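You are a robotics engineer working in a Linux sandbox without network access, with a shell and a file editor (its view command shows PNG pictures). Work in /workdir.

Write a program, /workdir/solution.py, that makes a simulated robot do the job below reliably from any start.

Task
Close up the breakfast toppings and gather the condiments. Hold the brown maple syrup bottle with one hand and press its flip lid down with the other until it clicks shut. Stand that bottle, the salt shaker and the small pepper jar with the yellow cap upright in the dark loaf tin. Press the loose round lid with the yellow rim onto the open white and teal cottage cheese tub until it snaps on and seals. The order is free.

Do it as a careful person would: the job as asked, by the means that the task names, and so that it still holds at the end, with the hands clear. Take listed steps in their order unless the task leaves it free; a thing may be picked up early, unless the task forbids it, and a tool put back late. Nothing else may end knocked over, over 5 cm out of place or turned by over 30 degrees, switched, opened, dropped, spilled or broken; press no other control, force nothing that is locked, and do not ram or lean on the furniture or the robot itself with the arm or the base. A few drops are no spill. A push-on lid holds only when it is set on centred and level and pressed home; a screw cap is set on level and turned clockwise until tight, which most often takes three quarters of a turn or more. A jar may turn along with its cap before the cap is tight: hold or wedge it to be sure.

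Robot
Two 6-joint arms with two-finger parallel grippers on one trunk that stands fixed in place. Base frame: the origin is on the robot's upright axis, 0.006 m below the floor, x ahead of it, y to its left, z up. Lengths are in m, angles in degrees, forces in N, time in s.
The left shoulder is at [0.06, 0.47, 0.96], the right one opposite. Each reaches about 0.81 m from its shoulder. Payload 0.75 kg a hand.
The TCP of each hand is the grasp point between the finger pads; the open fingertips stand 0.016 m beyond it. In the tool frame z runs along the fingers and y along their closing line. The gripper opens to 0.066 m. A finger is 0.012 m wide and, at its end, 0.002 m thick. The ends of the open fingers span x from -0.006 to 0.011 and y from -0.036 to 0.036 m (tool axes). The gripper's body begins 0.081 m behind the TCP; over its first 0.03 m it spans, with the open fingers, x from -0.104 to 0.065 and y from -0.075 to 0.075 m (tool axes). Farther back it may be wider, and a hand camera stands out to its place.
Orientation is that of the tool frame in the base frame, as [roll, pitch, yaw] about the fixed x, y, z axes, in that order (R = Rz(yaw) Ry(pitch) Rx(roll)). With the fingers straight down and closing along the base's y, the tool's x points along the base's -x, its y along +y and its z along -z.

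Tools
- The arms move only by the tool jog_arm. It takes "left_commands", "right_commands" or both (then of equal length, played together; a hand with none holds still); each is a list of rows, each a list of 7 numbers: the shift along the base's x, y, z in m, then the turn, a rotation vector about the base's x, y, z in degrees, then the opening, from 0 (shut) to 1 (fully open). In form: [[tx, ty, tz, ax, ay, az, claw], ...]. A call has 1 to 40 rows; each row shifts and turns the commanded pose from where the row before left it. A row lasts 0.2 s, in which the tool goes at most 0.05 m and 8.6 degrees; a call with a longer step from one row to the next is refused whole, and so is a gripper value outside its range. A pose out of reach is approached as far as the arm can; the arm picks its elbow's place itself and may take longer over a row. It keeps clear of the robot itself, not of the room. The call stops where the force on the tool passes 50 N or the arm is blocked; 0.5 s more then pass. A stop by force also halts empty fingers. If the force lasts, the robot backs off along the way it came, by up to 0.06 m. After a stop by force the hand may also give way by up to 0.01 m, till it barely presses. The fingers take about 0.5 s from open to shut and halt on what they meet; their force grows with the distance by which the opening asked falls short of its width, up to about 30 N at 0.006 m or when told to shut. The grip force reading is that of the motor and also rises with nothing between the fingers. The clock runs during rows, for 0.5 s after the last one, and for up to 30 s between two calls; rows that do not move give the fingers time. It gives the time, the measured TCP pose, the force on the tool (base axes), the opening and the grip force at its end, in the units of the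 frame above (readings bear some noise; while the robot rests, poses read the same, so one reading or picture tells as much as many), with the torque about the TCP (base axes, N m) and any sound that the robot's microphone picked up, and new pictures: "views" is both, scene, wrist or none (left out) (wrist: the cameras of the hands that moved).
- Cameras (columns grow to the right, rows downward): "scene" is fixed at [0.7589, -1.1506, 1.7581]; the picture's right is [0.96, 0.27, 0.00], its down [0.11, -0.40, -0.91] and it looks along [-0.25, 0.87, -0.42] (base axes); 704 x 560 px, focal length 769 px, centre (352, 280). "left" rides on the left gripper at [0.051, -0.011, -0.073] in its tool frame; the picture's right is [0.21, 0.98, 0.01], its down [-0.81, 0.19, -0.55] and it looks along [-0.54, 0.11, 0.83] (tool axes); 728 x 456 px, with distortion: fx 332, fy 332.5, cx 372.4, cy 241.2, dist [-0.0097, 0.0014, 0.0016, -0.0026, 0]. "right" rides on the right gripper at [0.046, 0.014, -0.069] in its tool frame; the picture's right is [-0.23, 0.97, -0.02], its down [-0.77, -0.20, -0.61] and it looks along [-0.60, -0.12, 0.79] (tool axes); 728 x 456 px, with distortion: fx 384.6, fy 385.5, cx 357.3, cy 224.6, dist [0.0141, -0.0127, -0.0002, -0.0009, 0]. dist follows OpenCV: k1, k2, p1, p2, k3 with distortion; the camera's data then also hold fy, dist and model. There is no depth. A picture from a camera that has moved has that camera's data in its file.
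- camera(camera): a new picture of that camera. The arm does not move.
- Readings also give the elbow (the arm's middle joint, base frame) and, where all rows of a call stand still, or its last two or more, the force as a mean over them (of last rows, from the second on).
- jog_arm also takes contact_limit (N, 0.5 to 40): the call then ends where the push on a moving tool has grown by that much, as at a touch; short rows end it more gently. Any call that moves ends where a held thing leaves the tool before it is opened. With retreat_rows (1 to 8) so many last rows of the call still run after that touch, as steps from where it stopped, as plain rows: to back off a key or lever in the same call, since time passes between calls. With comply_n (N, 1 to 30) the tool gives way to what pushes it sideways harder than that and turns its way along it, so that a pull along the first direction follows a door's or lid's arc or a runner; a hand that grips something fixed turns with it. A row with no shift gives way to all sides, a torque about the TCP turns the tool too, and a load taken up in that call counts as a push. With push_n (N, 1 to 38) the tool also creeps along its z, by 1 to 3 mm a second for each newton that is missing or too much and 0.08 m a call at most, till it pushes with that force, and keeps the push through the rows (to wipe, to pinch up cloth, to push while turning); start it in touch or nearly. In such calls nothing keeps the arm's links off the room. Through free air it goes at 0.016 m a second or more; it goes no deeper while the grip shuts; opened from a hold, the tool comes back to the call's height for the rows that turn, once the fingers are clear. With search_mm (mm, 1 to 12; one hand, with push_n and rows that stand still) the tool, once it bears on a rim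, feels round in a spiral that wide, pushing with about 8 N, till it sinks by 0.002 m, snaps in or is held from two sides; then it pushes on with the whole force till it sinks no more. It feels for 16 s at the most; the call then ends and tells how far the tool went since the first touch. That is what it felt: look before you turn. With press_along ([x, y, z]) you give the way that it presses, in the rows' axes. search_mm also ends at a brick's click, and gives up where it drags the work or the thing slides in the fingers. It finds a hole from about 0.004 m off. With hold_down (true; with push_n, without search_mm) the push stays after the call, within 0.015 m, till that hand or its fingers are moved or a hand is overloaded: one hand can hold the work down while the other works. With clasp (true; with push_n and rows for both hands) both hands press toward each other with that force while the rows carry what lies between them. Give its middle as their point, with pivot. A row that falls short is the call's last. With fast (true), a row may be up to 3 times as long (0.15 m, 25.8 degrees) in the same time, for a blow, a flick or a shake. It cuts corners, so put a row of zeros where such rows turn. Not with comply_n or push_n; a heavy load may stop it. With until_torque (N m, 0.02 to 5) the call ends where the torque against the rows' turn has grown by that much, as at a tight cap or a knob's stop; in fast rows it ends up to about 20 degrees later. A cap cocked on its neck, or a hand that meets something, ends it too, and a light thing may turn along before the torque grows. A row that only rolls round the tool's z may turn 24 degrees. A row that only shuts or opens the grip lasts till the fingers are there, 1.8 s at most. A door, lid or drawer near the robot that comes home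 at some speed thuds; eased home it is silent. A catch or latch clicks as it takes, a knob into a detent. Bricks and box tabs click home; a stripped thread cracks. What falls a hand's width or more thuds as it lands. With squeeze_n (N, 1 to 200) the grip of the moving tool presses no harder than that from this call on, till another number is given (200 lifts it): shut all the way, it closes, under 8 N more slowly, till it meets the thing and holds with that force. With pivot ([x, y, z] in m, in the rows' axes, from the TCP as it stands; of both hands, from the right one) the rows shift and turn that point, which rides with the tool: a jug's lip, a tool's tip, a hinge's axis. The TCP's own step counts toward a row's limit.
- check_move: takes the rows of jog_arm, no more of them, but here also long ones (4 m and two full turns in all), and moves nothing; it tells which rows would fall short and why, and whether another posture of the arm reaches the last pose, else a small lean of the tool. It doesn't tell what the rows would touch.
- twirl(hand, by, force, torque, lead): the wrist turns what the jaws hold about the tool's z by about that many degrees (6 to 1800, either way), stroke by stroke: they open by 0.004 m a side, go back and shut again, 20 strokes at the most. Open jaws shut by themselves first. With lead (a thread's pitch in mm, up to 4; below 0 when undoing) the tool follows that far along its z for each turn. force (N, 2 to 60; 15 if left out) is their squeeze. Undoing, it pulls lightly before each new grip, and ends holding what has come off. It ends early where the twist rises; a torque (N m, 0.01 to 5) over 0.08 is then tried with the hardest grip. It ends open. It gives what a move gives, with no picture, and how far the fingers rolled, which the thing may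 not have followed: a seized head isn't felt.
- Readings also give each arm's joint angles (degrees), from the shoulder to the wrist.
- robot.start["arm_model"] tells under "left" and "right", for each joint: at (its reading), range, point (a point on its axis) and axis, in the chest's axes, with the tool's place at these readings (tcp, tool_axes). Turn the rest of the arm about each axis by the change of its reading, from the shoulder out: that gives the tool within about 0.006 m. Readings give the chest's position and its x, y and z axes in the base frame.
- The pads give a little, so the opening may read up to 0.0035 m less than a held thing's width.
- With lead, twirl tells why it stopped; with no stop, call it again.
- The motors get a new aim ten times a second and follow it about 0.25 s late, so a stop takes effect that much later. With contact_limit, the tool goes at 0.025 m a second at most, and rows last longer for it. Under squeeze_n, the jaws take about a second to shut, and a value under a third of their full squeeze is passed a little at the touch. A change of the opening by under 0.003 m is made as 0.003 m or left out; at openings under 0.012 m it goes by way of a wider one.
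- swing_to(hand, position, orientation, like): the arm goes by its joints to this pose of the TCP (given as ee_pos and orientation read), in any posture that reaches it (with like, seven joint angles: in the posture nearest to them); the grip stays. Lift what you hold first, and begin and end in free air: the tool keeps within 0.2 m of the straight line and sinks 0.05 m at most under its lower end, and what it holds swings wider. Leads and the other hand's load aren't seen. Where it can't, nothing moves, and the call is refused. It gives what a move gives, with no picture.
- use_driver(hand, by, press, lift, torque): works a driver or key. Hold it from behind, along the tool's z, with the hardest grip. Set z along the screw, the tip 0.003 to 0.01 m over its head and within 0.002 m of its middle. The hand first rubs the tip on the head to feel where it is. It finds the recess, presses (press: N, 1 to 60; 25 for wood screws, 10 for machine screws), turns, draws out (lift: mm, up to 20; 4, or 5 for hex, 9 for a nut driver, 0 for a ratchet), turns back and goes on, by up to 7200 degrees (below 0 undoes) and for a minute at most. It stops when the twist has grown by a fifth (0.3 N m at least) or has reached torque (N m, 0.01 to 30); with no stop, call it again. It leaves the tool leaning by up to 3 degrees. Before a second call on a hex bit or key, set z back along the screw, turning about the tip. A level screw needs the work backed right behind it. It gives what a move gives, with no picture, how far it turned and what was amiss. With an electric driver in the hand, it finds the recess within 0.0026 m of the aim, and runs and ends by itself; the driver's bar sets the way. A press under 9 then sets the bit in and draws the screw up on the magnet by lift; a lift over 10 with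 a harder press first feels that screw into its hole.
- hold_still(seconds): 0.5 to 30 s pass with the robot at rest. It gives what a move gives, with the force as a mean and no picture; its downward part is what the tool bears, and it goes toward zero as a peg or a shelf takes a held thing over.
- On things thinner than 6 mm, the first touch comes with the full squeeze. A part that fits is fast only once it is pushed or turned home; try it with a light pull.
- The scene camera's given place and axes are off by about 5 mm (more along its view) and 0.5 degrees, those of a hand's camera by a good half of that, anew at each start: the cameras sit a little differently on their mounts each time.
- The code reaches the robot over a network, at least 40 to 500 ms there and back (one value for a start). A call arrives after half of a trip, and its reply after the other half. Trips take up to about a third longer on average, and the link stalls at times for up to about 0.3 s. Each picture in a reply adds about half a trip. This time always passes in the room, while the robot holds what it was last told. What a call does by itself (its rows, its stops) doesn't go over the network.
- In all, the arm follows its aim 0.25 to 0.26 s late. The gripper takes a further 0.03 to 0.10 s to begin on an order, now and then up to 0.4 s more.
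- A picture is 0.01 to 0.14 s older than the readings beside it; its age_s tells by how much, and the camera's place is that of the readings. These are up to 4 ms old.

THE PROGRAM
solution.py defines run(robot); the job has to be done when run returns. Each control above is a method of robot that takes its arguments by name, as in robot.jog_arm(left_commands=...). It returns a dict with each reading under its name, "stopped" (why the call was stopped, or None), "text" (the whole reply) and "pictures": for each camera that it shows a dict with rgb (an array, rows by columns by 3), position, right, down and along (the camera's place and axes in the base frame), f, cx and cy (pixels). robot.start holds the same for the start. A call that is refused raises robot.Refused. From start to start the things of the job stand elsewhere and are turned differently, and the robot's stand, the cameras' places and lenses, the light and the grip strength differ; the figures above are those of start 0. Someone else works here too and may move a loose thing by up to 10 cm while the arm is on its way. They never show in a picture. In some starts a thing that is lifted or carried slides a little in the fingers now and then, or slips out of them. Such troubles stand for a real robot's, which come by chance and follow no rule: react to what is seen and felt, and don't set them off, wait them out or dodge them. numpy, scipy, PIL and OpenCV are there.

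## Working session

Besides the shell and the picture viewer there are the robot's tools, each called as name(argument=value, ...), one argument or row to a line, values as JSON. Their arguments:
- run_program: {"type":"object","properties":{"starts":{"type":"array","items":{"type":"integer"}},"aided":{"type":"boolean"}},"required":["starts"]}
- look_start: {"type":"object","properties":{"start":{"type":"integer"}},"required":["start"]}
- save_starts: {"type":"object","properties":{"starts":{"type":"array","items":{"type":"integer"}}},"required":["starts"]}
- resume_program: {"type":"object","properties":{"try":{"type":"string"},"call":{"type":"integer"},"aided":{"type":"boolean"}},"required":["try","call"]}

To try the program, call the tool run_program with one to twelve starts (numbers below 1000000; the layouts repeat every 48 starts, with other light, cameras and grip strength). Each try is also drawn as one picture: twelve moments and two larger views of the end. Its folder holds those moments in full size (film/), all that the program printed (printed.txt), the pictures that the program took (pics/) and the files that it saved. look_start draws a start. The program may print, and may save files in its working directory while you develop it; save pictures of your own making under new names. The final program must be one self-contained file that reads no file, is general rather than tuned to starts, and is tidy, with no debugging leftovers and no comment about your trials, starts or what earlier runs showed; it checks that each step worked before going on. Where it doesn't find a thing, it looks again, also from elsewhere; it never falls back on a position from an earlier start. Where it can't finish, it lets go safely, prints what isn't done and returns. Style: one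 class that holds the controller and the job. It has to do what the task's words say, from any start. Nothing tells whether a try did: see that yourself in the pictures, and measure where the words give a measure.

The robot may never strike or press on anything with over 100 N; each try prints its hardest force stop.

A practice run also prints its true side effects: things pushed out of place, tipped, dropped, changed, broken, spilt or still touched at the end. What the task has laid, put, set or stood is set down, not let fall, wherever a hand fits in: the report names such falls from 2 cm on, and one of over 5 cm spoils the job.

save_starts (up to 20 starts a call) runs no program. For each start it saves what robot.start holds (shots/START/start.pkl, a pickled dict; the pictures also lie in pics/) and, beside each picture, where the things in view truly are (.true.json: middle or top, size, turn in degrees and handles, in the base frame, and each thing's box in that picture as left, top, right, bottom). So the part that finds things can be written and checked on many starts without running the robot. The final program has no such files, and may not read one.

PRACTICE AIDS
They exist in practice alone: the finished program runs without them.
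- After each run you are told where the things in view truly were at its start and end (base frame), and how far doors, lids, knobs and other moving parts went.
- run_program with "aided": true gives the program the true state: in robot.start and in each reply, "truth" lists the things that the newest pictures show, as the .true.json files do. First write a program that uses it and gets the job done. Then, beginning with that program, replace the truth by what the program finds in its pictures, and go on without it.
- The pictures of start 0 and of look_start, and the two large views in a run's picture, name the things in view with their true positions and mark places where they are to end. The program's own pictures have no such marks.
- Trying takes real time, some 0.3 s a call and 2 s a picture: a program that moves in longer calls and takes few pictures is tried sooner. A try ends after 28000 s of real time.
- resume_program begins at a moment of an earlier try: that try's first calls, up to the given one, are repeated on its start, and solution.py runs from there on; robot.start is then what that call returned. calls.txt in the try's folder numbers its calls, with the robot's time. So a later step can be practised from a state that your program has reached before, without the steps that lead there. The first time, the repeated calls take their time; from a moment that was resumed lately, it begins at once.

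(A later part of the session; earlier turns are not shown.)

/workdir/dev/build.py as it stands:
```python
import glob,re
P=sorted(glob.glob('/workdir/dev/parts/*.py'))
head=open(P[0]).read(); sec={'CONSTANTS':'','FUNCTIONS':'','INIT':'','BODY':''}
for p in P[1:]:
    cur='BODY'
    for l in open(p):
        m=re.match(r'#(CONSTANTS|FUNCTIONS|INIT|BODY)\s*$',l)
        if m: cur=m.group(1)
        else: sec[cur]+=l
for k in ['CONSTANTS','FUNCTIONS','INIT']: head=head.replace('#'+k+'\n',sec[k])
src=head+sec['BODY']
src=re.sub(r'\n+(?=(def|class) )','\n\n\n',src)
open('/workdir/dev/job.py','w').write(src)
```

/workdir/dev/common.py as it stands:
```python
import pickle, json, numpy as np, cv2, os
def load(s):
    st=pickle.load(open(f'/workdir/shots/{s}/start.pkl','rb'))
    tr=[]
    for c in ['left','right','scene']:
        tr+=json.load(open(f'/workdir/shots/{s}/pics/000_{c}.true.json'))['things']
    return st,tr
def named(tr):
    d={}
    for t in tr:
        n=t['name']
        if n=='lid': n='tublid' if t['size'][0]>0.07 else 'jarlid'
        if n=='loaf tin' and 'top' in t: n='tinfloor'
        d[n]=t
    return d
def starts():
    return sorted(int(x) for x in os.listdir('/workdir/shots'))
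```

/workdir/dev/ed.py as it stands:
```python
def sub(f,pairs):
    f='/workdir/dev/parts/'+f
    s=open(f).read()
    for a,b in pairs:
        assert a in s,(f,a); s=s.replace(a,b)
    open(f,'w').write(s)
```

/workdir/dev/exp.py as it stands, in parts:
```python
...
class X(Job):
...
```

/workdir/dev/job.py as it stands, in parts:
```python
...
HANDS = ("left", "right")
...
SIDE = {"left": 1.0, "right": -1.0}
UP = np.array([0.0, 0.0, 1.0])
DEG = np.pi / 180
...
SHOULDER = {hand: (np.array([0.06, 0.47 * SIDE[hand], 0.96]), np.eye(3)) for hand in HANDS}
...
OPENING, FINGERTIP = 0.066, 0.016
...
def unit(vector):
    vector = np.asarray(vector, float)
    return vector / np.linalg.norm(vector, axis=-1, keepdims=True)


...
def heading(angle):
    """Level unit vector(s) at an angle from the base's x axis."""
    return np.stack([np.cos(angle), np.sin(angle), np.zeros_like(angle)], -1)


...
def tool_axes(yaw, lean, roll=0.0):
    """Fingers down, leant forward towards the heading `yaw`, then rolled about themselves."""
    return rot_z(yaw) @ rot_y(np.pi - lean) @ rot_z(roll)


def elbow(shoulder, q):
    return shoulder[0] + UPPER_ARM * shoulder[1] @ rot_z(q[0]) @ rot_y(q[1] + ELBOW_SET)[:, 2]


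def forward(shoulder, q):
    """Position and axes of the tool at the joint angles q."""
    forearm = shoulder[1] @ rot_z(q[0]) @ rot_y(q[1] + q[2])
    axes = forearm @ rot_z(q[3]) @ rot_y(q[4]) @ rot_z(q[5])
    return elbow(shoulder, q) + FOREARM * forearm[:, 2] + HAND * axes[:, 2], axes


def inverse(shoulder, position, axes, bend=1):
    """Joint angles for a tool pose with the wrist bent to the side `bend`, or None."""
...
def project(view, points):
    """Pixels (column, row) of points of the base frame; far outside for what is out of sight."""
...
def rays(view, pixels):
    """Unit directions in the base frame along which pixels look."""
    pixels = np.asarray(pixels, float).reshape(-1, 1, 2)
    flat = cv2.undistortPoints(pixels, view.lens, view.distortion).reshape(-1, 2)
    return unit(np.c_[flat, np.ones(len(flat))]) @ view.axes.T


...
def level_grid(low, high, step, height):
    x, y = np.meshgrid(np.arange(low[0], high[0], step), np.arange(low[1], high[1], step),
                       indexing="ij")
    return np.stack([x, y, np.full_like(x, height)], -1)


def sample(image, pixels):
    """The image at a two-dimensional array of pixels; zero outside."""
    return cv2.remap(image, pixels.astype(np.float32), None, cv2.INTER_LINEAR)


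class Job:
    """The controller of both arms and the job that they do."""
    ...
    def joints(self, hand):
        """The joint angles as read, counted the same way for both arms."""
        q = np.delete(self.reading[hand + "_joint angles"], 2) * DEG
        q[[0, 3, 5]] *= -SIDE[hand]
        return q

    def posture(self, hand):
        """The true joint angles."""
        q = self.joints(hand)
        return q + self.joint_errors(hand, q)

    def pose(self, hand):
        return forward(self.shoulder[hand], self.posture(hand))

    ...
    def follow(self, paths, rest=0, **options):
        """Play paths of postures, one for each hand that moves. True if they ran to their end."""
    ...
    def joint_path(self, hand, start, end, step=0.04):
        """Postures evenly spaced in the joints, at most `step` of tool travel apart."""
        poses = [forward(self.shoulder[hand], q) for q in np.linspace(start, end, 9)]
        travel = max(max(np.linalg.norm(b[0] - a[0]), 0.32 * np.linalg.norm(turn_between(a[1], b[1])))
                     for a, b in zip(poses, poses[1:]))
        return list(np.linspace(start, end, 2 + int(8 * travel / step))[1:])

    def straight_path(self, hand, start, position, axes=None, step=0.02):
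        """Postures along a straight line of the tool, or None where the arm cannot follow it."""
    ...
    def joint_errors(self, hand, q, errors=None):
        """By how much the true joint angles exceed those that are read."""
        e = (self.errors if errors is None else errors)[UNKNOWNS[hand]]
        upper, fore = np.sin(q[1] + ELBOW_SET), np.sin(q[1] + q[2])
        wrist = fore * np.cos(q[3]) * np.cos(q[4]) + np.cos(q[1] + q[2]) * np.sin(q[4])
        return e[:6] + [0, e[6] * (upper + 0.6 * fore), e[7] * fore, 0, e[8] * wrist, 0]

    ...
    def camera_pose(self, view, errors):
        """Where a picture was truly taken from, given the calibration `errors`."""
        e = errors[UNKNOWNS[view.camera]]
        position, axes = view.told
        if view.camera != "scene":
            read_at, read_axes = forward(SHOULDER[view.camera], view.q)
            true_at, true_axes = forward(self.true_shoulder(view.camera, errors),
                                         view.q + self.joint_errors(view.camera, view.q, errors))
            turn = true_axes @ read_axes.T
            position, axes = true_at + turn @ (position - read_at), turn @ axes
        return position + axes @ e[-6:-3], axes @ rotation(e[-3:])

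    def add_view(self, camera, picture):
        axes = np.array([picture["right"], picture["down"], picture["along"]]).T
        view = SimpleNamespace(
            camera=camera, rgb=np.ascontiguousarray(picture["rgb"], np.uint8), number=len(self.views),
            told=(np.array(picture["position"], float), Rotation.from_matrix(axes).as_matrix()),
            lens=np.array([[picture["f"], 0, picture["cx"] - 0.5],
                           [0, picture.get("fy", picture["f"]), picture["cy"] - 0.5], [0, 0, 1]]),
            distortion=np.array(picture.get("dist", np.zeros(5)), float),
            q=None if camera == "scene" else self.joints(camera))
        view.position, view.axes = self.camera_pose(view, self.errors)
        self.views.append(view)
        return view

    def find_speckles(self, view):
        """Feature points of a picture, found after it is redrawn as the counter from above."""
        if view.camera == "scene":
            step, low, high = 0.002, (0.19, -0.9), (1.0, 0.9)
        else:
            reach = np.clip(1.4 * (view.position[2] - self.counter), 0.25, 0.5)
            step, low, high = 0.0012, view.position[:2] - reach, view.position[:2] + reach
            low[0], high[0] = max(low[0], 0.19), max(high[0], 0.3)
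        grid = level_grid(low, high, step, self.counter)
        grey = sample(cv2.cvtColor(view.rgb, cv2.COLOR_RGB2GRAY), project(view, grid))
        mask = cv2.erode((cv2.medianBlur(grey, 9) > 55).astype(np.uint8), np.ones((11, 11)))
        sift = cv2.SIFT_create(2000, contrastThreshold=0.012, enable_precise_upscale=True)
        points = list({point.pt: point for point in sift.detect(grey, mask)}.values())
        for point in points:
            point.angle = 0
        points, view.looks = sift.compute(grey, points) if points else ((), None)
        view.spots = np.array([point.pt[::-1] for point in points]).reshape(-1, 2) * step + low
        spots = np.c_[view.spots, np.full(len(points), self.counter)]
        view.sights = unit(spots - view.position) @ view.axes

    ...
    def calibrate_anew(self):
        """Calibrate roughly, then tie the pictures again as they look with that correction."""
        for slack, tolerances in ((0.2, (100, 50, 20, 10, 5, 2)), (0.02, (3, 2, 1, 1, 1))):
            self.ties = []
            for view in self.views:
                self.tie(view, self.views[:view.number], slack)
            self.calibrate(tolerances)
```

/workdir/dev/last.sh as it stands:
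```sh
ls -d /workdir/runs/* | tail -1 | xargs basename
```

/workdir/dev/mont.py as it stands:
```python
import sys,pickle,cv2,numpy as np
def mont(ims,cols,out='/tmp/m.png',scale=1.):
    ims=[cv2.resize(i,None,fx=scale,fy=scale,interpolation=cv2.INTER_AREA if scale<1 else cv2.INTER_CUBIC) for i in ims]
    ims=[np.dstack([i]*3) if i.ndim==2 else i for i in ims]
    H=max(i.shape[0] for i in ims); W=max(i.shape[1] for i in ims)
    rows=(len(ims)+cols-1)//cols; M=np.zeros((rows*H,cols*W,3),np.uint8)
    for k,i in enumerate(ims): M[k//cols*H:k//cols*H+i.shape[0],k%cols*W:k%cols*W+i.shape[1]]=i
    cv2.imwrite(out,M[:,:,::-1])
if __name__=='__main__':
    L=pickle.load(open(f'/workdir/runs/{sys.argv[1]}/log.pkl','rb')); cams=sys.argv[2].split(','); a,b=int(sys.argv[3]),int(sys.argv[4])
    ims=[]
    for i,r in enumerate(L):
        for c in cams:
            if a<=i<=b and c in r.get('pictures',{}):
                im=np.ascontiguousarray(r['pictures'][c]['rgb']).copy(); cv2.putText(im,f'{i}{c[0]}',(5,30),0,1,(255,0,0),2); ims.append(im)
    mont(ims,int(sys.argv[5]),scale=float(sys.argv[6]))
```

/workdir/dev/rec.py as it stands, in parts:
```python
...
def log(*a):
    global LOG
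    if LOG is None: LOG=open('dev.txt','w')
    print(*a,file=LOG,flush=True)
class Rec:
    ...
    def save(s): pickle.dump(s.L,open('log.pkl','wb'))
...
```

View /tmp/m.png

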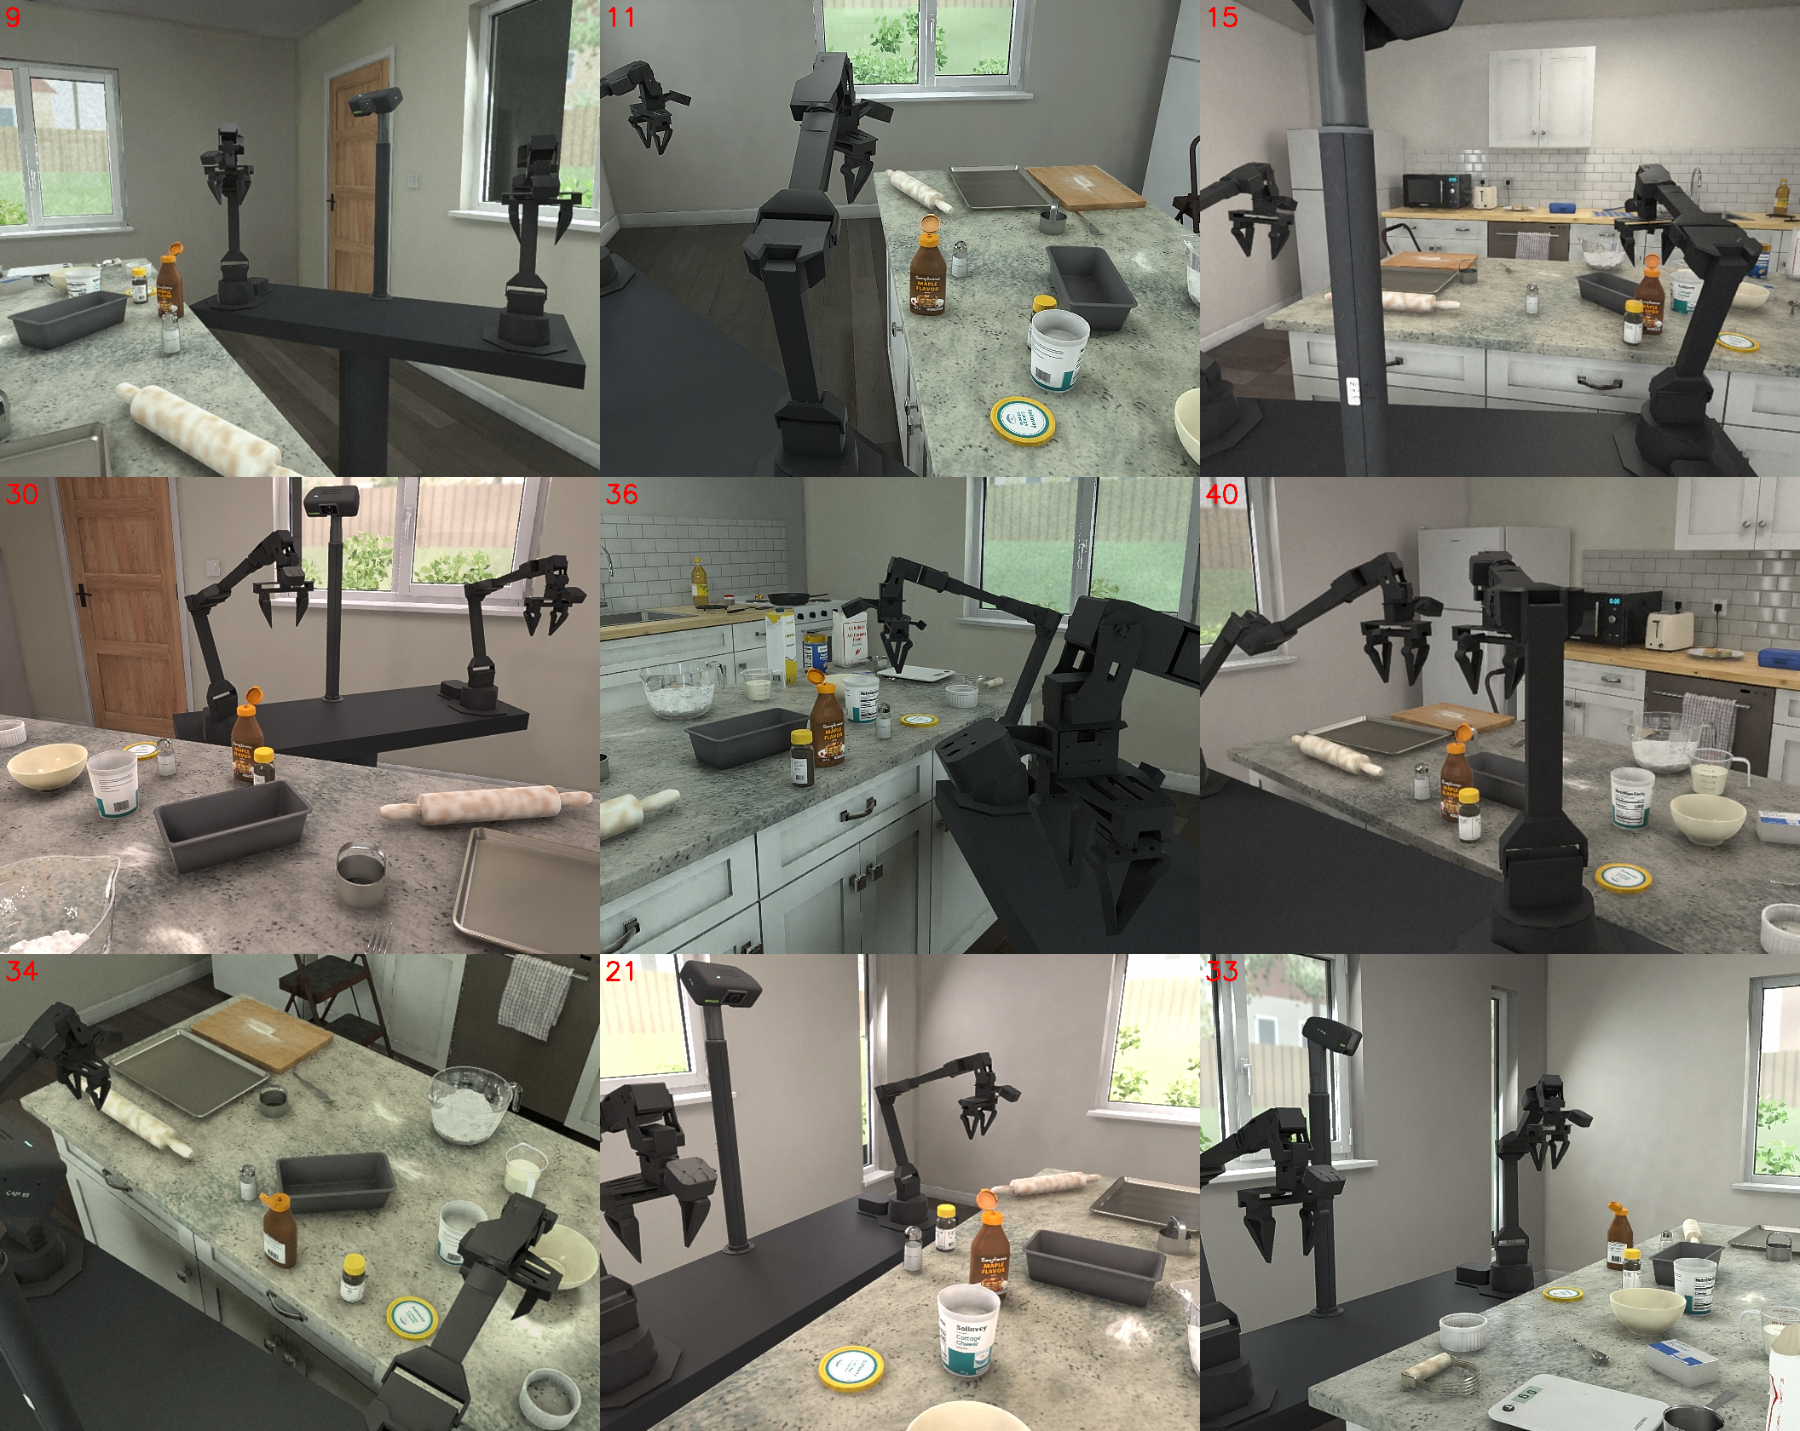

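```bash
cd /workdir/dev; cat > parts/15_body.py <<'EOF'
#CONSTANTS

# The hand as balls (x, y, z, radius) in the tool frame. A finger is given by cross-sections: z, its
# span in x and its span in y from the pad outwards.
FINGER = np.array([
    (x, (inner + outer) / 2, z, (outer - inner) / 2 + 0.0008)
    for z, low, high, inner, outer in (
        (0.014, -0.004, 0.008, 0.0, 0.003), (0.008, -0.007, 0.010, 0.001, 0.006),
        (0.0, -0.011, 0.012, 0.002, 0.009), (-0.012, -0.017, 0.015, 0.003, 0.014),
        (-0.027, -0.025, 0.019, 0.004, 0.021), (-0.045, -0.034, 0.023, 0.004, 0.027),
        (-0.064, -0.030, 0.018, 0.003, 0.024))
    for x in np.linspace(low + (outer - inner) / 2, high - (outer - inner) / 2, 3)])
PALM = np.array(
    [(x, y, -0.086, 0.017) for x in (-0.021, 0.008) for y in np.linspace(-0.064, 0.064, 6)]
    + [(x, y, z, 0.018) for x, z in ((-0.092, -0.111), (-0.066, -0.121)) for y in (-0.012, 0.012)]
    + [(-0.006, 0.0, z, 0.037) for z in (-0.122, -0.16, -0.2)])
#INIT
        self.mount = {}
        for hand in HANDS:
            position, axes = forward(SHOULDER[hand], self.joints(hand))
            self.mount[hand] = (robot.start["pictures"][hand]["position"] - position) @ axes
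#BODY

    def hand_balls(self, hand, opening):
        """Both fingers, the camera and the palm, in the tool frame."""
        finger = FINGER + [0, opening / 2, 0, 0]
        camera = [*(self.mount[hand] + [0.005, 0, -0.008]), 0.015]
        return np.vstack([finger, finger * [1, -1, 1, 1], camera, PALM])

    def arm_balls(self, hand, q, opening):
        """The hand, the forearm, the upper arm and the arm's foot, in the base frame."""
        shoulder = self.shoulder[hand]
        position, axes = forward(shoulder, q)
        balls, bend = self.hand_balls(hand, opening), elbow(shoulder, q)
        balls[:, :3] = position + balls[:, :3] @ axes.T
        parts = np.arange(1, 7)[:, None] / 6
        forearm = balls[-1] + parts * ([*bend, 0.045] - balls[-1])
        upper = forearm[-1] + parts * ([*shoulder[0], 0.06] - forearm[-1])
        return np.vstack([balls, forearm, upper, [*(shoulder[0] - 0.09 * UP), 0.085]])
EOF
python3 - <<'EOF'
import sys; sys.path.insert(0,'/workdir/dev')
from ed import sub
sub('20_calib.py',[("""            q=None if camera == "scene" else self.joints(camera))
""","""            joints={hand: self.joints(hand) for hand in HANDS},
            widths={hand: self.reading[hand + "_width"] for hand in HANDS})
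"""),("""            read_at, read_axes = forward(SHOULDER[view.camera], view.q)
""","""            q = view.joints[view.camera]
            read_at, read_axes = forward(SHOULDER[view.camera], q)
"""),("view.q + self.joint_errors(view.camera, view.q, errors))","q + self.joint_errors(view.camera, q, errors))"),
("""    def find_speckles(self, view):""",'''    def free_range(self, view):
        """How far a picture sees before an arm is in the way, for every fourth row and column."""
        rows, columns = np.mgrid[0:view.rgb.shape[0]:4, 0:view.rgb.shape[1]:4]
        sights = rays(view, np.stack([columns, rows], -1)).astype(np.float32)
        free = np.full(len(sights), 9, np.float32)
        for hand, q in view.joints.items():
            for ball in self.arm_balls(hand, q + self.joint_errors(hand, q), view.widths[hand]):
                distance = np.linalg.norm(ball[:3] - view.position)
                if distance > 1.2 * ball[3]:
                    width = np.arcsin(1.15 * ball[3] / distance) + 1.2 * DEG
                    behind = sights @ (ball[:3] - view.position) > distance * np.cos(width)
                    free[behind & (free > distance)] = distance
        return cv2.morphologyEx(free.reshape(rows.shape), cv2.MORPH_OPEN, np.ones((5, 5)))

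    def find_speckles(self, view):''')])
EOF
python3 build.py; cat > /tmp/o.py <<'EOF'
import sys; sys.path.insert(0,'/workdir/dev')
from common import *
from job import *
from mont import mont
import time
class R: pass
ims=[]
for s in (0,3,7,30):
    st,tr=load(s); r=R(); r.start=st; j=Job(r)
    for c in ('left','right','scene'):
        v=j.add_view(c,st['pictures'][c]); t=time.time(); f=j.free_range(v); t=time.time()-t
        m=cv2.resize(f,v.rgb.shape[1::-1],interpolation=0)<8; im=v.rgb.copy(); im[m,0]=150; ims.append(cv2.resize(im,(480,300)))
print(t)
mont(ims,3)
M=[]
for s in range(52):
    st,tr=load(s); r=R(); r.start=st; j=Job(r)
    for h in HANDS:
        p,A=j.pose(h); P=st['pictures'][h]; M.append([*j.mount[h],*(P['along']@A),P['f'],*(j.joints(h)/DEG),p[2]-named(tr)['dairy tub']['foot_top_z'][0]])
np.set_printoptions(precision=3,suppress=True,linewidth=200)
print(np.min(M,0)); print(np.max(M,0))
EOF
python3 /tmp/o.py
```

```text
0.010953187942504883
[  0.044  -0.02   -0.075  -0.648  -0.224   0.748 299.1   -62.7   -19.4    13.7    -0.2    96.9   -62.6     0.226]
[  0.057   0.02   -0.067  -0.492   0.224   0.85  406.     61.7    44.1    91.1     0.2   125.5    61.5     0.354]
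```

View /tmp/m.png

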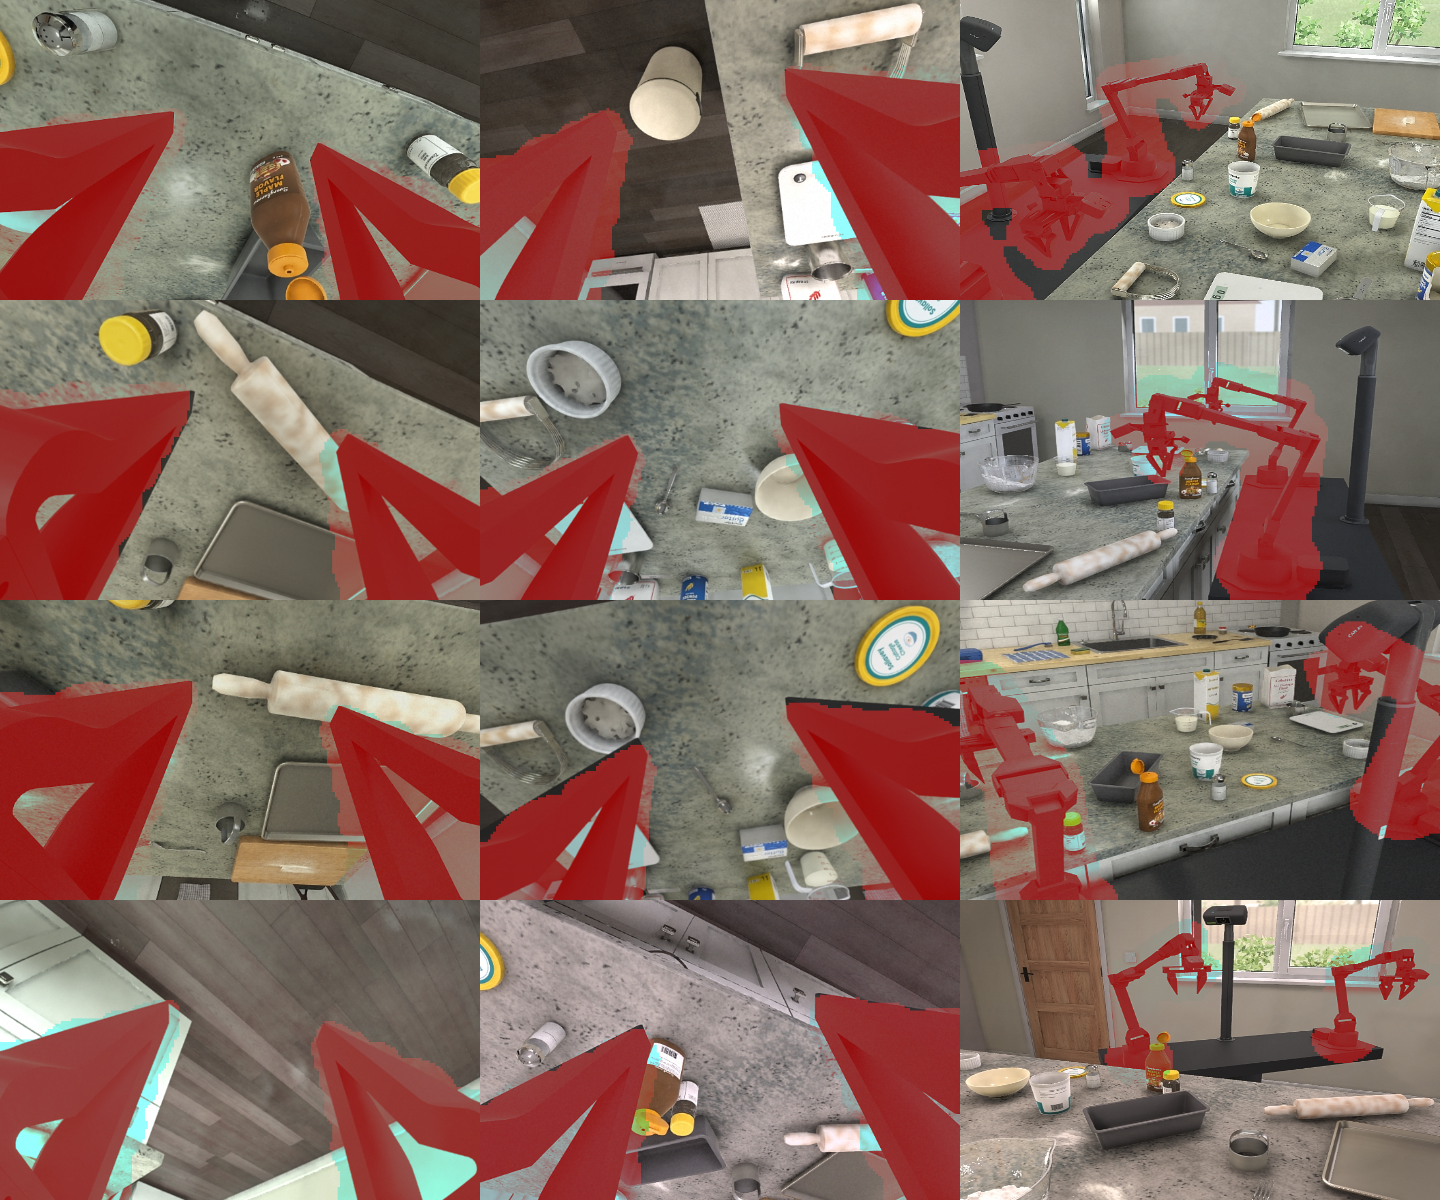

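```bash
cd /workdir/dev; cat > /tmp/o.py <<'EOF'
import sys; sys.path.insert(0,'/workdir/dev')
from common import *
from job import *
from mont import mont
class R: pass
SURVEY=[(0,.24,5,0),(-48,.27,8,-20),(48,.27,8,20),(52,.42,20,-85),(48,.55,42,-160),(5,.52,38,-160),(0,.38,15,90),(-48,.55,42,160),(-52,.42,20,85)]
ims=[]
for s in (0,12):
    st,tr=load(s); r=R(); r.start=st; j=Job(r); z0=named(tr)['dairy tub']['foot_top_z'][0]
    g=level_grid((.1,-1),(.9,1),.01,z0); cnt=np.zeros(g.shape[:2]); cnt2=cnt.copy()
    for h in HANDS:
        v=j.add_view(h,st['pictures'][h]); f=j.free_range(v); p0,A0=j.pose(h); m=(v.position-p0)@A0; B=A0.T@v.axes
        for b,rad,lean,roll in SURVEY:
            p=SHOULDER[h][0]+rad*heading(b*DEG); p[2]=z0+.32; A=tool_axes(b*DEG,lean*DEG,roll*DEG); q=inverse(SHOULDER[h],p,A)
            if h=='left':
                print(s,b,rad,None if q is None else ((q/DEG).round(),((lambda a:(a[:,2]-a[:,3]).min())(j.arm_balls(h,q,.066)[:62])-z0).round(3)))
            v.position=p+A@m; v.axes=A@B
            for c,dz in ((cnt,0),(cnt2,.18)):
                px=project(v,g+UP*dz); c+=(sample(f,px/4)>8)&(unit(g-v.position)[...,2]<-.5)
    for c in cnt,cnt2:
        im=cv2.applyColorMap(np.clip(c*30,0,255).astype(np.uint8),cv2.COLORMAP_JET)[...,::-1].copy(); im=cv2.resize(im,None,fx=4,fy=4,interpolation=0)
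        for k in range(48):
            n=named(load(k)[1])
            for nm in ['dairy tub','tublid','spice jar','salt shaker','loaf tin'] if c is cnt else ['maple flavor bottle']:
                if nm in n: x,y=n[nm]['centre'][:2]; cv2.circle(im,(int((y+1)*400),int((x-.1)*400)),2,(255,255,255),-1)
        ims.append(im[::-1,::-1].copy())
mont(ims,2)
EOF
python3 /tmp/o.py
```

```text
0 0 0.24 None
0 -48 0.27 (array([-48., -11.,  64.,  -0., 119., -20.]), np.float64(0.301))
0 48 0.27 (array([ 48., -11.,  64.,   0., 119.,  20.]), np.float64(0.301))
0 52 0.42 (array([ 52.,  13.,  36.,   0., 111., -85.]), np.float64(0.293))
0 48 0.55 (array([  48.,   27.,   22.,    0.,   89., -160.]), np.float64(0.298))
0 5 0.52 (array([   5.,   21.,   31.,    0.,   90., -160.]), np.float64(0.298))
0 0 0.38 (array([  0.,   7.,  43.,   0., 114.,  90.]), np.float64(0.295))
0 -48 0.55 (array([-48.,  27.,  22.,  -0.,  89., 160.]), np.float64(0.298))
0 -52 0.42 (array([-52.,  13.,  36.,  -0., 111.,  85.]), np.float64(0.293))
12 0 0.24 (array([  0., -24., 102.,   0.,  98.,   0.]), np.float64(0.303))
12 -48 0.27 (array([-48., -21.,  99.,  -0.,  94., -20.]), np.float64(0.301))
12 48 0.27 (array([ 48., -21.,  99.,   0.,  94.,  20.]), np.float64(0.301))
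12 52 0.42 (array([ 52.,  -1.,  81.,   0.,  80., -85.]), np.float64(0.293))
12 48 0.55 (array([  48.,   11.,   73.,    0.,   54., -160.]), np.float64(0.298))
12 5 0.52 (array([   5.,    8.,   76.,    0.,   58., -160.]), np.float64(0.298))
12 0 0.38 (array([ 0., -5., 85.,  0., 85., 90.]), np.float64(0.295))
12 -48 0.55 (array([-48.,  11.,  73.,  -0.,  54., 160.]), np.float64(0.298))
12 -52 0.42 (array([-52.,  -1.,  81.,  -0.,  80.,  85.]), np.float64(0.293))
```

View /tmp/m.png

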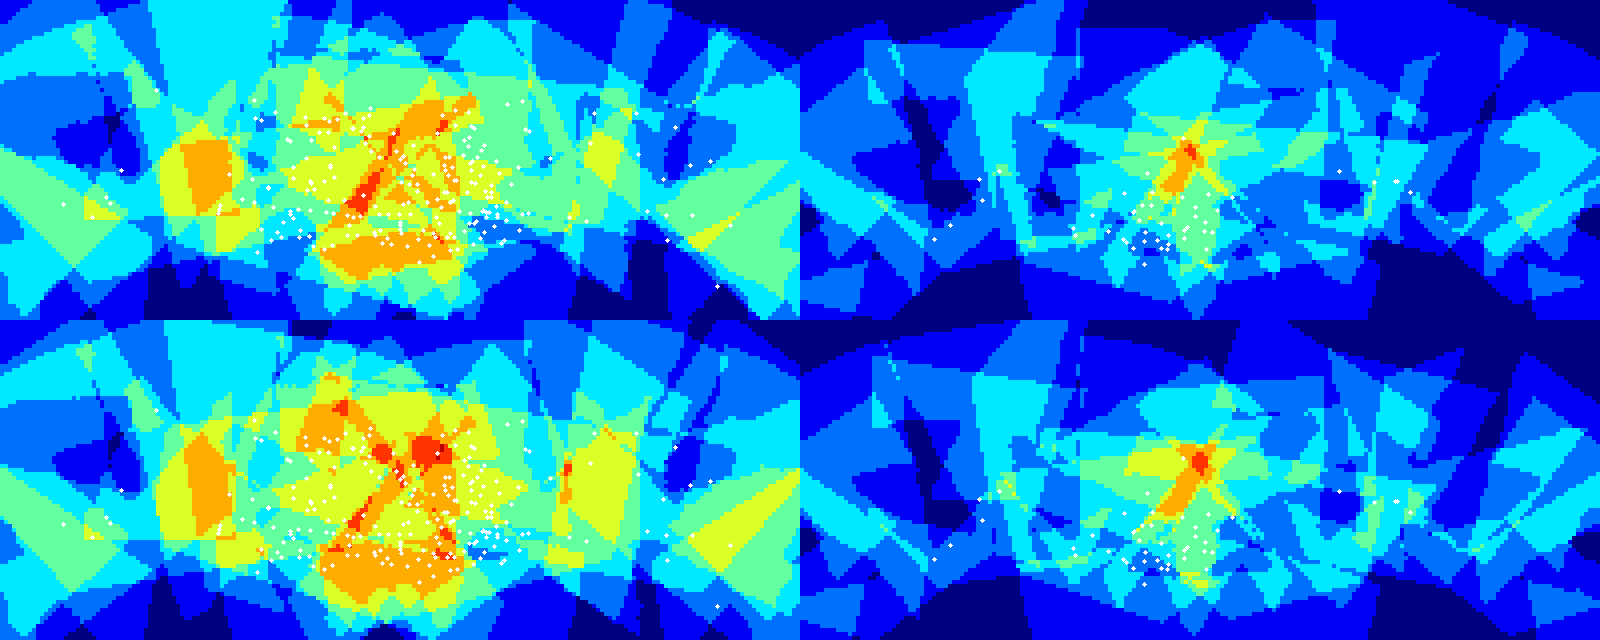

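```bash
cd /workdir/dev; cat > /tmp/o.py <<'EOF'
import sys; sys.path.insert(0,'/workdir/dev')
from common import *
from job import *
class R: pass
g=level_grid((.2,-1),(.85,1.001),.04,0); d=np.minimum(*[np.linalg.norm(g[...,:2]-SHOULDER[h][0][:2],axis=-1) for h in HANDS])
W=((d>.2)&(d<.74)&(abs(g[...,1])<.9))*np.where(abs(g[...,1])<.42,1.5,1)
cams=[]
for s in (0,12,7):
    st,tr=load(s); r=R(); r.start=st; j=Job(r)
    for h in HANDS:
        v=j.add_view(h,st['pictures'][h]); f=j.free_range(v); p0,A0=j.pose(h); cams.append((v,f,(v.position-p0)@A0,A0.T@v.axes))
C=[];V=[]
for b,rad,yo,lean,roll in product(range(-60,61,15),(.2,.3,.4,.5),(-60,0,60),(15,30,45),(-150,-100,-50,0,50,100,150)):
    p=SHOULDER['left'][0]+rad*heading(b*DEG); A=tool_axes((b+yo)*DEG,lean*DEG,roll*DEG); ok=True
    for z in (1.1,1.255):
        p[2]=z; q=inverse(SHOULDER['left'],p,A); ok&=q is not None and abs(q[5])<155*DEG and q[4]<118*DEG
    if not ok: continue
    p[2]=.32; vis=[]
    for v,f,m,B in cams:
        v.position=p+A@m; v.axes=A@B
        vis.append([(sample(f,project(v,g+UP*dz)/4)>8)*np.clip(-unit(g-v.position)[...,2]*2.5-.9,0,1) for dz in (0,.13)])
    vis=np.array(vis,np.float32); C.append((b,rad,yo,lean,roll,*(q/DEG).round())); V.append((vis+vis[...,::-1])[...,W>0].ravel())
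V=np.array(V); w=np.tile(W[W>0],12).astype(np.float32); print(V.shape)
S=[]
for it in range(40):
    if len(S)==9: S.pop(0)
    base=V[S].sum(0); S.append(int((np.exp(-.8*(base+V))@w).argmin()))
for i in sorted(S): print([float(x) for x in C[i]])
t=V[S].sum(0).reshape(6,2,-1); print(np.percentile(t[:,0],[1,5,25,50]),np.percentile(t[:,1],[1,5,25,50]))
EOF
python3 /tmp/o.py
```

```text
(999, 7380)
[-60.0, 0.3, 0.0, 30.0, -100.0, -60.0, -21.0, 77.0, -0.0, 94.0, -100.0]
[-45.0, 0.3, -60.0, 30.0, -100.0, -26.0, -9.0, 66.0, -32.0, 113.0, -36.0]
[-30.0, 0.2, 0.0, 30.0, -100.0, -30.0, -37.0, 87.0, -0.0, 100.0, -100.0]
[-15.0, 0.3, 0.0, 15.0, 50.0, -15.0, -9.0, 62.0, -0.0, 112.0, 50.0]
[0.0, 0.2, 0.0, 30.0, 100.0, 0.0, -37.0, 87.0, 0.0, 100.0, 100.0]
[45.0, 0.2, 0.0, 15.0, 50.0, 45.0, -27.0, 77.0, 0.0, 115.0, 50.0]
[45.0, 0.3, 0.0, 30.0, 100.0, 45.0, -21.0, 77.0, -0.0, 94.0, 100.0]
[45.0, 0.3, 0.0, 45.0, 150.0, 45.0, -31.0, 91.0, -0.0, 75.0, 150.0]
[60.0, 0.4, 0.0, 30.0, 100.0, 60.0, -2.0, 58.0, 0.0, 94.0, 100.0]
[1.33454394 2.06961775 3.10532451 3.9282732 ] [0.86819983 1.44185243 2.5197314  3.26498556]
```

```bash
cd /workdir/dev; cat >> parts/20_calib.py <<'EOF'

    def take_pictures(self, hands, scene=False):
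        self.follow({hand: [] for hand in hands}, views="both" if scene else "wrist")
        return [self.add_view(*item) for item in self.reading["pictures"].items()]

    def survey(self):
        """Picture the whole counter from above, with the arms sweeping side by side."""
        for item in self.robot.start["pictures"].items():
            self.add_view(*item)
        rise = {}
        for hand in HANDS:
            q, position = self.posture(hand), self.pose(hand)[0]
            self.opening[hand] = OPENING
            rise[hand] = (self.straight_path(hand, q, position + 0.05 * UP)
                          or self.joint_path(hand, q, q - [0, 8 * DEG, 0, 0, 0, 0]))
        self.follow(rise)
        for number, pair in enumerate(zip(SURVEY, SURVEY[::-1])):
            paths = {}
            for hand, (angle, radius, turn, lean, roll) in zip(HANDS, pair):
                side = SIDE[hand] * DEG
                position = SHOULDER[hand][0] + radius * heading(angle * side)
                position[2] = SURVEY_HEIGHT
                q = inverse(SHOULDER[hand], position, tool_axes((angle + turn) * side, lean * DEG, roll * side))
                paths[hand] = self.joint_path(hand, self.posture(hand), q)
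            self.follow(paths)
            self.take_pictures(HANDS, scene=number in (0, len(SURVEY) - 1))
        self.calibrate_anew()
#CONSTANTS

# Survey poses of the left hand: bearing and distance from its shoulder, then turn, lean and roll.
SURVEY = ((-60, 0.3, 0, 30, -100), (-45, 0.3, -60, 30, -100), (-30, 0.2, 0, 30, -100),
          (-10, 0.4, 55, 42, -50), (-15, 0.3, 0, 15, 50), (-50, 0.52, 0, 42, 155), (0, 0.2, 0, 30, 100),
          (45, 0.3, 0, 45, 150), (60, 0.4, 0, 30, 100), (45, 0.2, 0, 15, 50))
SURVEY_HEIGHT = 1.25
EOF
python3 build.py; python3 - <<'EOF'
import sys; sys.path.insert(0,'/workdir/dev')
from job import *
for angle,radius,turn,lean,roll in SURVEY:
    p=SHOULDER['left'][0]+radius*heading(angle*DEG); p[2]=1.25
    print((inverse(SHOULDER['left'],p,tool_axes((angle+turn)*DEG,lean*DEG,roll*DEG))/DEG).round())
EOF
cat > ../solution.py <<'EOF'
import sys,time
sys.path.insert(0,'/workdir/dev')
from exp import *
def run(robot):
    r=Rec(robot); j=X(r); j.calibrate_anew=lambda:0
    try: t=time.time(); j.survey(); log(time.time()-t,len(j.views))
    finally: r.save()
EOF
df -h /workdir | tail -1
```

```text
[ -60.  -21.   79.   -0.   93. -100.]
[-26. -10.  68. -32. 112. -36.]
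[ -30.  -37.   88.   -0.   99. -100.]
[ -29.    3.   58.   41.  101. -109.]
[-15. -10.  64.  -0. 111.  50.]
[-50.  15.  42.  -0.  81. 155.]
[  0. -37.  88.   0.  99. 100.]
[ 45. -31.  93.  -0.  74. 150.]
[ 60.  -2.  60.   0.  92. 100.]
[ 45. -27.  78.   0. 114.  50.]
/dev/vda        252G  2.5G   79G   3% /
```

run_program(
  starts=[13,36],
  aided=true,
)

```text
start 13: the program ran to its end; ended at 46 s after 21 calls; force stops 0; side effects: none; picture: runs/018_start13/film.png
truly, at the start (base frame, m): maple flavor bottle middle [0.294, 0.184, 0.869], turned 65.0 degrees; maple flavor bottle flip lid middle [0.263, 0.198, 0.956], turned to 142.1 degrees (shut 0.0, open 150.0); loaf tin top [0.487, 0.174, 0.796], turned -37.0 degrees; spice jar middle [0.393, 0.363, 0.838], turned 119.0 degrees; salt shaker middle [0.243, -0.048, 0.834], turned -157.0 degrees; dairy tub middle [0.42, -0.169, 0.843], turned 94.0 degrees; lid middle [0.393, 0.363, 0.879], turned 119.0 degrees; lid middle [0.305, -0.136, 0.796], turned -59.0 degrees; loaf tin middle [0.487, 0.174, 0.824], turned -37.0 degrees; biscuit ring middle [0.635, 0.519, 0.828], turned -69.0 degrees; cereal bowl middle [0.583, -0.201, 0.821], turned -68.0 degrees; rolling pin middle [0.297, 0.669, 0.818], turned -59.0 degrees
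truly, at the end (base frame, m): maple flavor bottle middle [0.294, 0.184, 0.869], turned 65.0 degrees; maple flavor bottle flip lid middle [0.263, 0.198, 0.956], turned to 142.1 degrees (shut 0.0, open 150.0); loaf tin top [0.487, 0.174, 0.796], turned -37.0 degrees; spice jar middle [0.393, 0.363, 0.838], turned 119.0 degrees; salt shaker middle [0.243, -0.048, 0.834], turned -157.0 degrees; dairy tub middle [0.42, -0.169, 0.843], turned 94.0 degrees
truly, parts that move: maple flavor bottle flip lid turns from 0 (shut) to 150 (open) degrees: 142.1 at the start, 142.1 to 142.1 on the way, 142.1 at the end

start 36: the program ran to its end; ended at 41 s after 21 calls; force stops 0; side effects: none; picture: runs/018_start36/film.png
truly, at the start (base frame, m): maple flavor bottle middle [0.446, -0.495, 1.02], turned -148.0 degrees; maple flavor bottle flip lid middle [0.466, -0.528, 1.12], turned to 143.3 degrees (shut 0.0, open 150.0); spice jar middle [0.503, -0.376, 0.985], turned 69.0 degrees; salt shaker middle [0.298, -0.669, 0.976], turned 13.0 degrees; dairy tub middle [0.335, -0.827, 0.99], turned -28.0 degrees; lid middle [0.503, -0.376, 1.033], turned 69.0 degrees; loaf tin middle [0.615, -0.591, 0.969], turned 39.0 degrees; lid middle [0.183, -0.793, 0.936], turned -135.0 degrees
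truly, at the end (base frame, m): maple flavor bottle middle [0.446, -0.495, 1.02], turned -148.0 degrees; maple flavor bottle flip lid middle [0.466, -0.528, 1.12], turned to 143.3 degrees (shut 0.0, open 150.0); spice jar middle [0.503, -0.376, 0.985], turned 69.0 degrees; salt shaker middle [0.298, -0.669, 0.976], turned 13.0 degrees; dairy tub middle [0.335, -0.827, 0.99], turned -28.0 degrees; lid middle [0.503, -0.376, 1.033], turned 69.0 degrees
truly, parts that move: maple flavor bottle flip lid turns from 0 (shut) to 150 (open) degrees: 143.3 at the start, 143.3 to 143.3 on the way, 143.3 at the end
```

```bash
cd /workdir/dev; R=$(./last.sh); cut -c1-230 ../runs/$R/dev.txt | tail -8; du -sh ../runs/$R
```

```text
  #15 31.7 jog_arm survey/take_pictures l1 [0.253, 0.4692, 1.2457] F[7.2, 0.0, 11.7] w0.0661 0.0 r1 [0.4548, -0.3988, 1.2469] F[-12.9, -6.8, -12.7] w0.0661 0.0  
  #16 33.8 jog_arm _run_code/survey l7 [0.2754, 0.6821, 1.2456] F[0.4, -1.8, 5.4] w0.0661 0.0 r7 [0.2276, -0.3728, 1.2552] F[3.6, 0.9, 11.3] w0.0661 0.0  
  #17 34.5 jog_arm survey/take_pictures l1 [0.2749, 0.6834, 1.2458] F[-0.1, -2.7, 5.9] w0.0661 0.1 r1 [0.2262, -0.3717, 1.2553] F[4.8, 0.2, 9.7] w0.0661 0.0  
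  #18 37.4 jog_arm _run_code/survey l11 [0.2607, 0.8197, 1.2487] F[-6.2, -14.6, -18.7] w0.0661 0.0 r11 [0.2845, -0.2596, 1.2484] F[-9.8, -1.7, -12.9] w0.0661 0.1  
  #19 38.2 jog_arm survey/take_pictures l1 [0.2606, 0.8196, 1.2486] F[-5.0, -12.3, -17.2] w0.0661 0.2 r1 [0.2845, -0.2591, 1.2487] F[-9.7, -1.8, -12.5] w0.0661 0.0  
  #20 40.5 jog_arm _run_code/survey l8 [0.1985, 0.6106, 1.2547] F[4.3, 8.2, 13.1] w0.0661 0.0 r8 [0.2072, -0.2135, 1.2498] F[4.6, 7.0, 12.8] w0.0661 0.1  
  #21 41.3 jog_arm survey/take_pictures l1 [0.1985, 0.6106, 1.2547] F[4.9, 8.2, 12.2] w0.0661 0.1 r1 [0.207, -0.2138, 1.2497] F[5.1, 7.4, 13.9] w0.0661 0.1  
50.92620921134949 25
40M	../runs/018_start36
```

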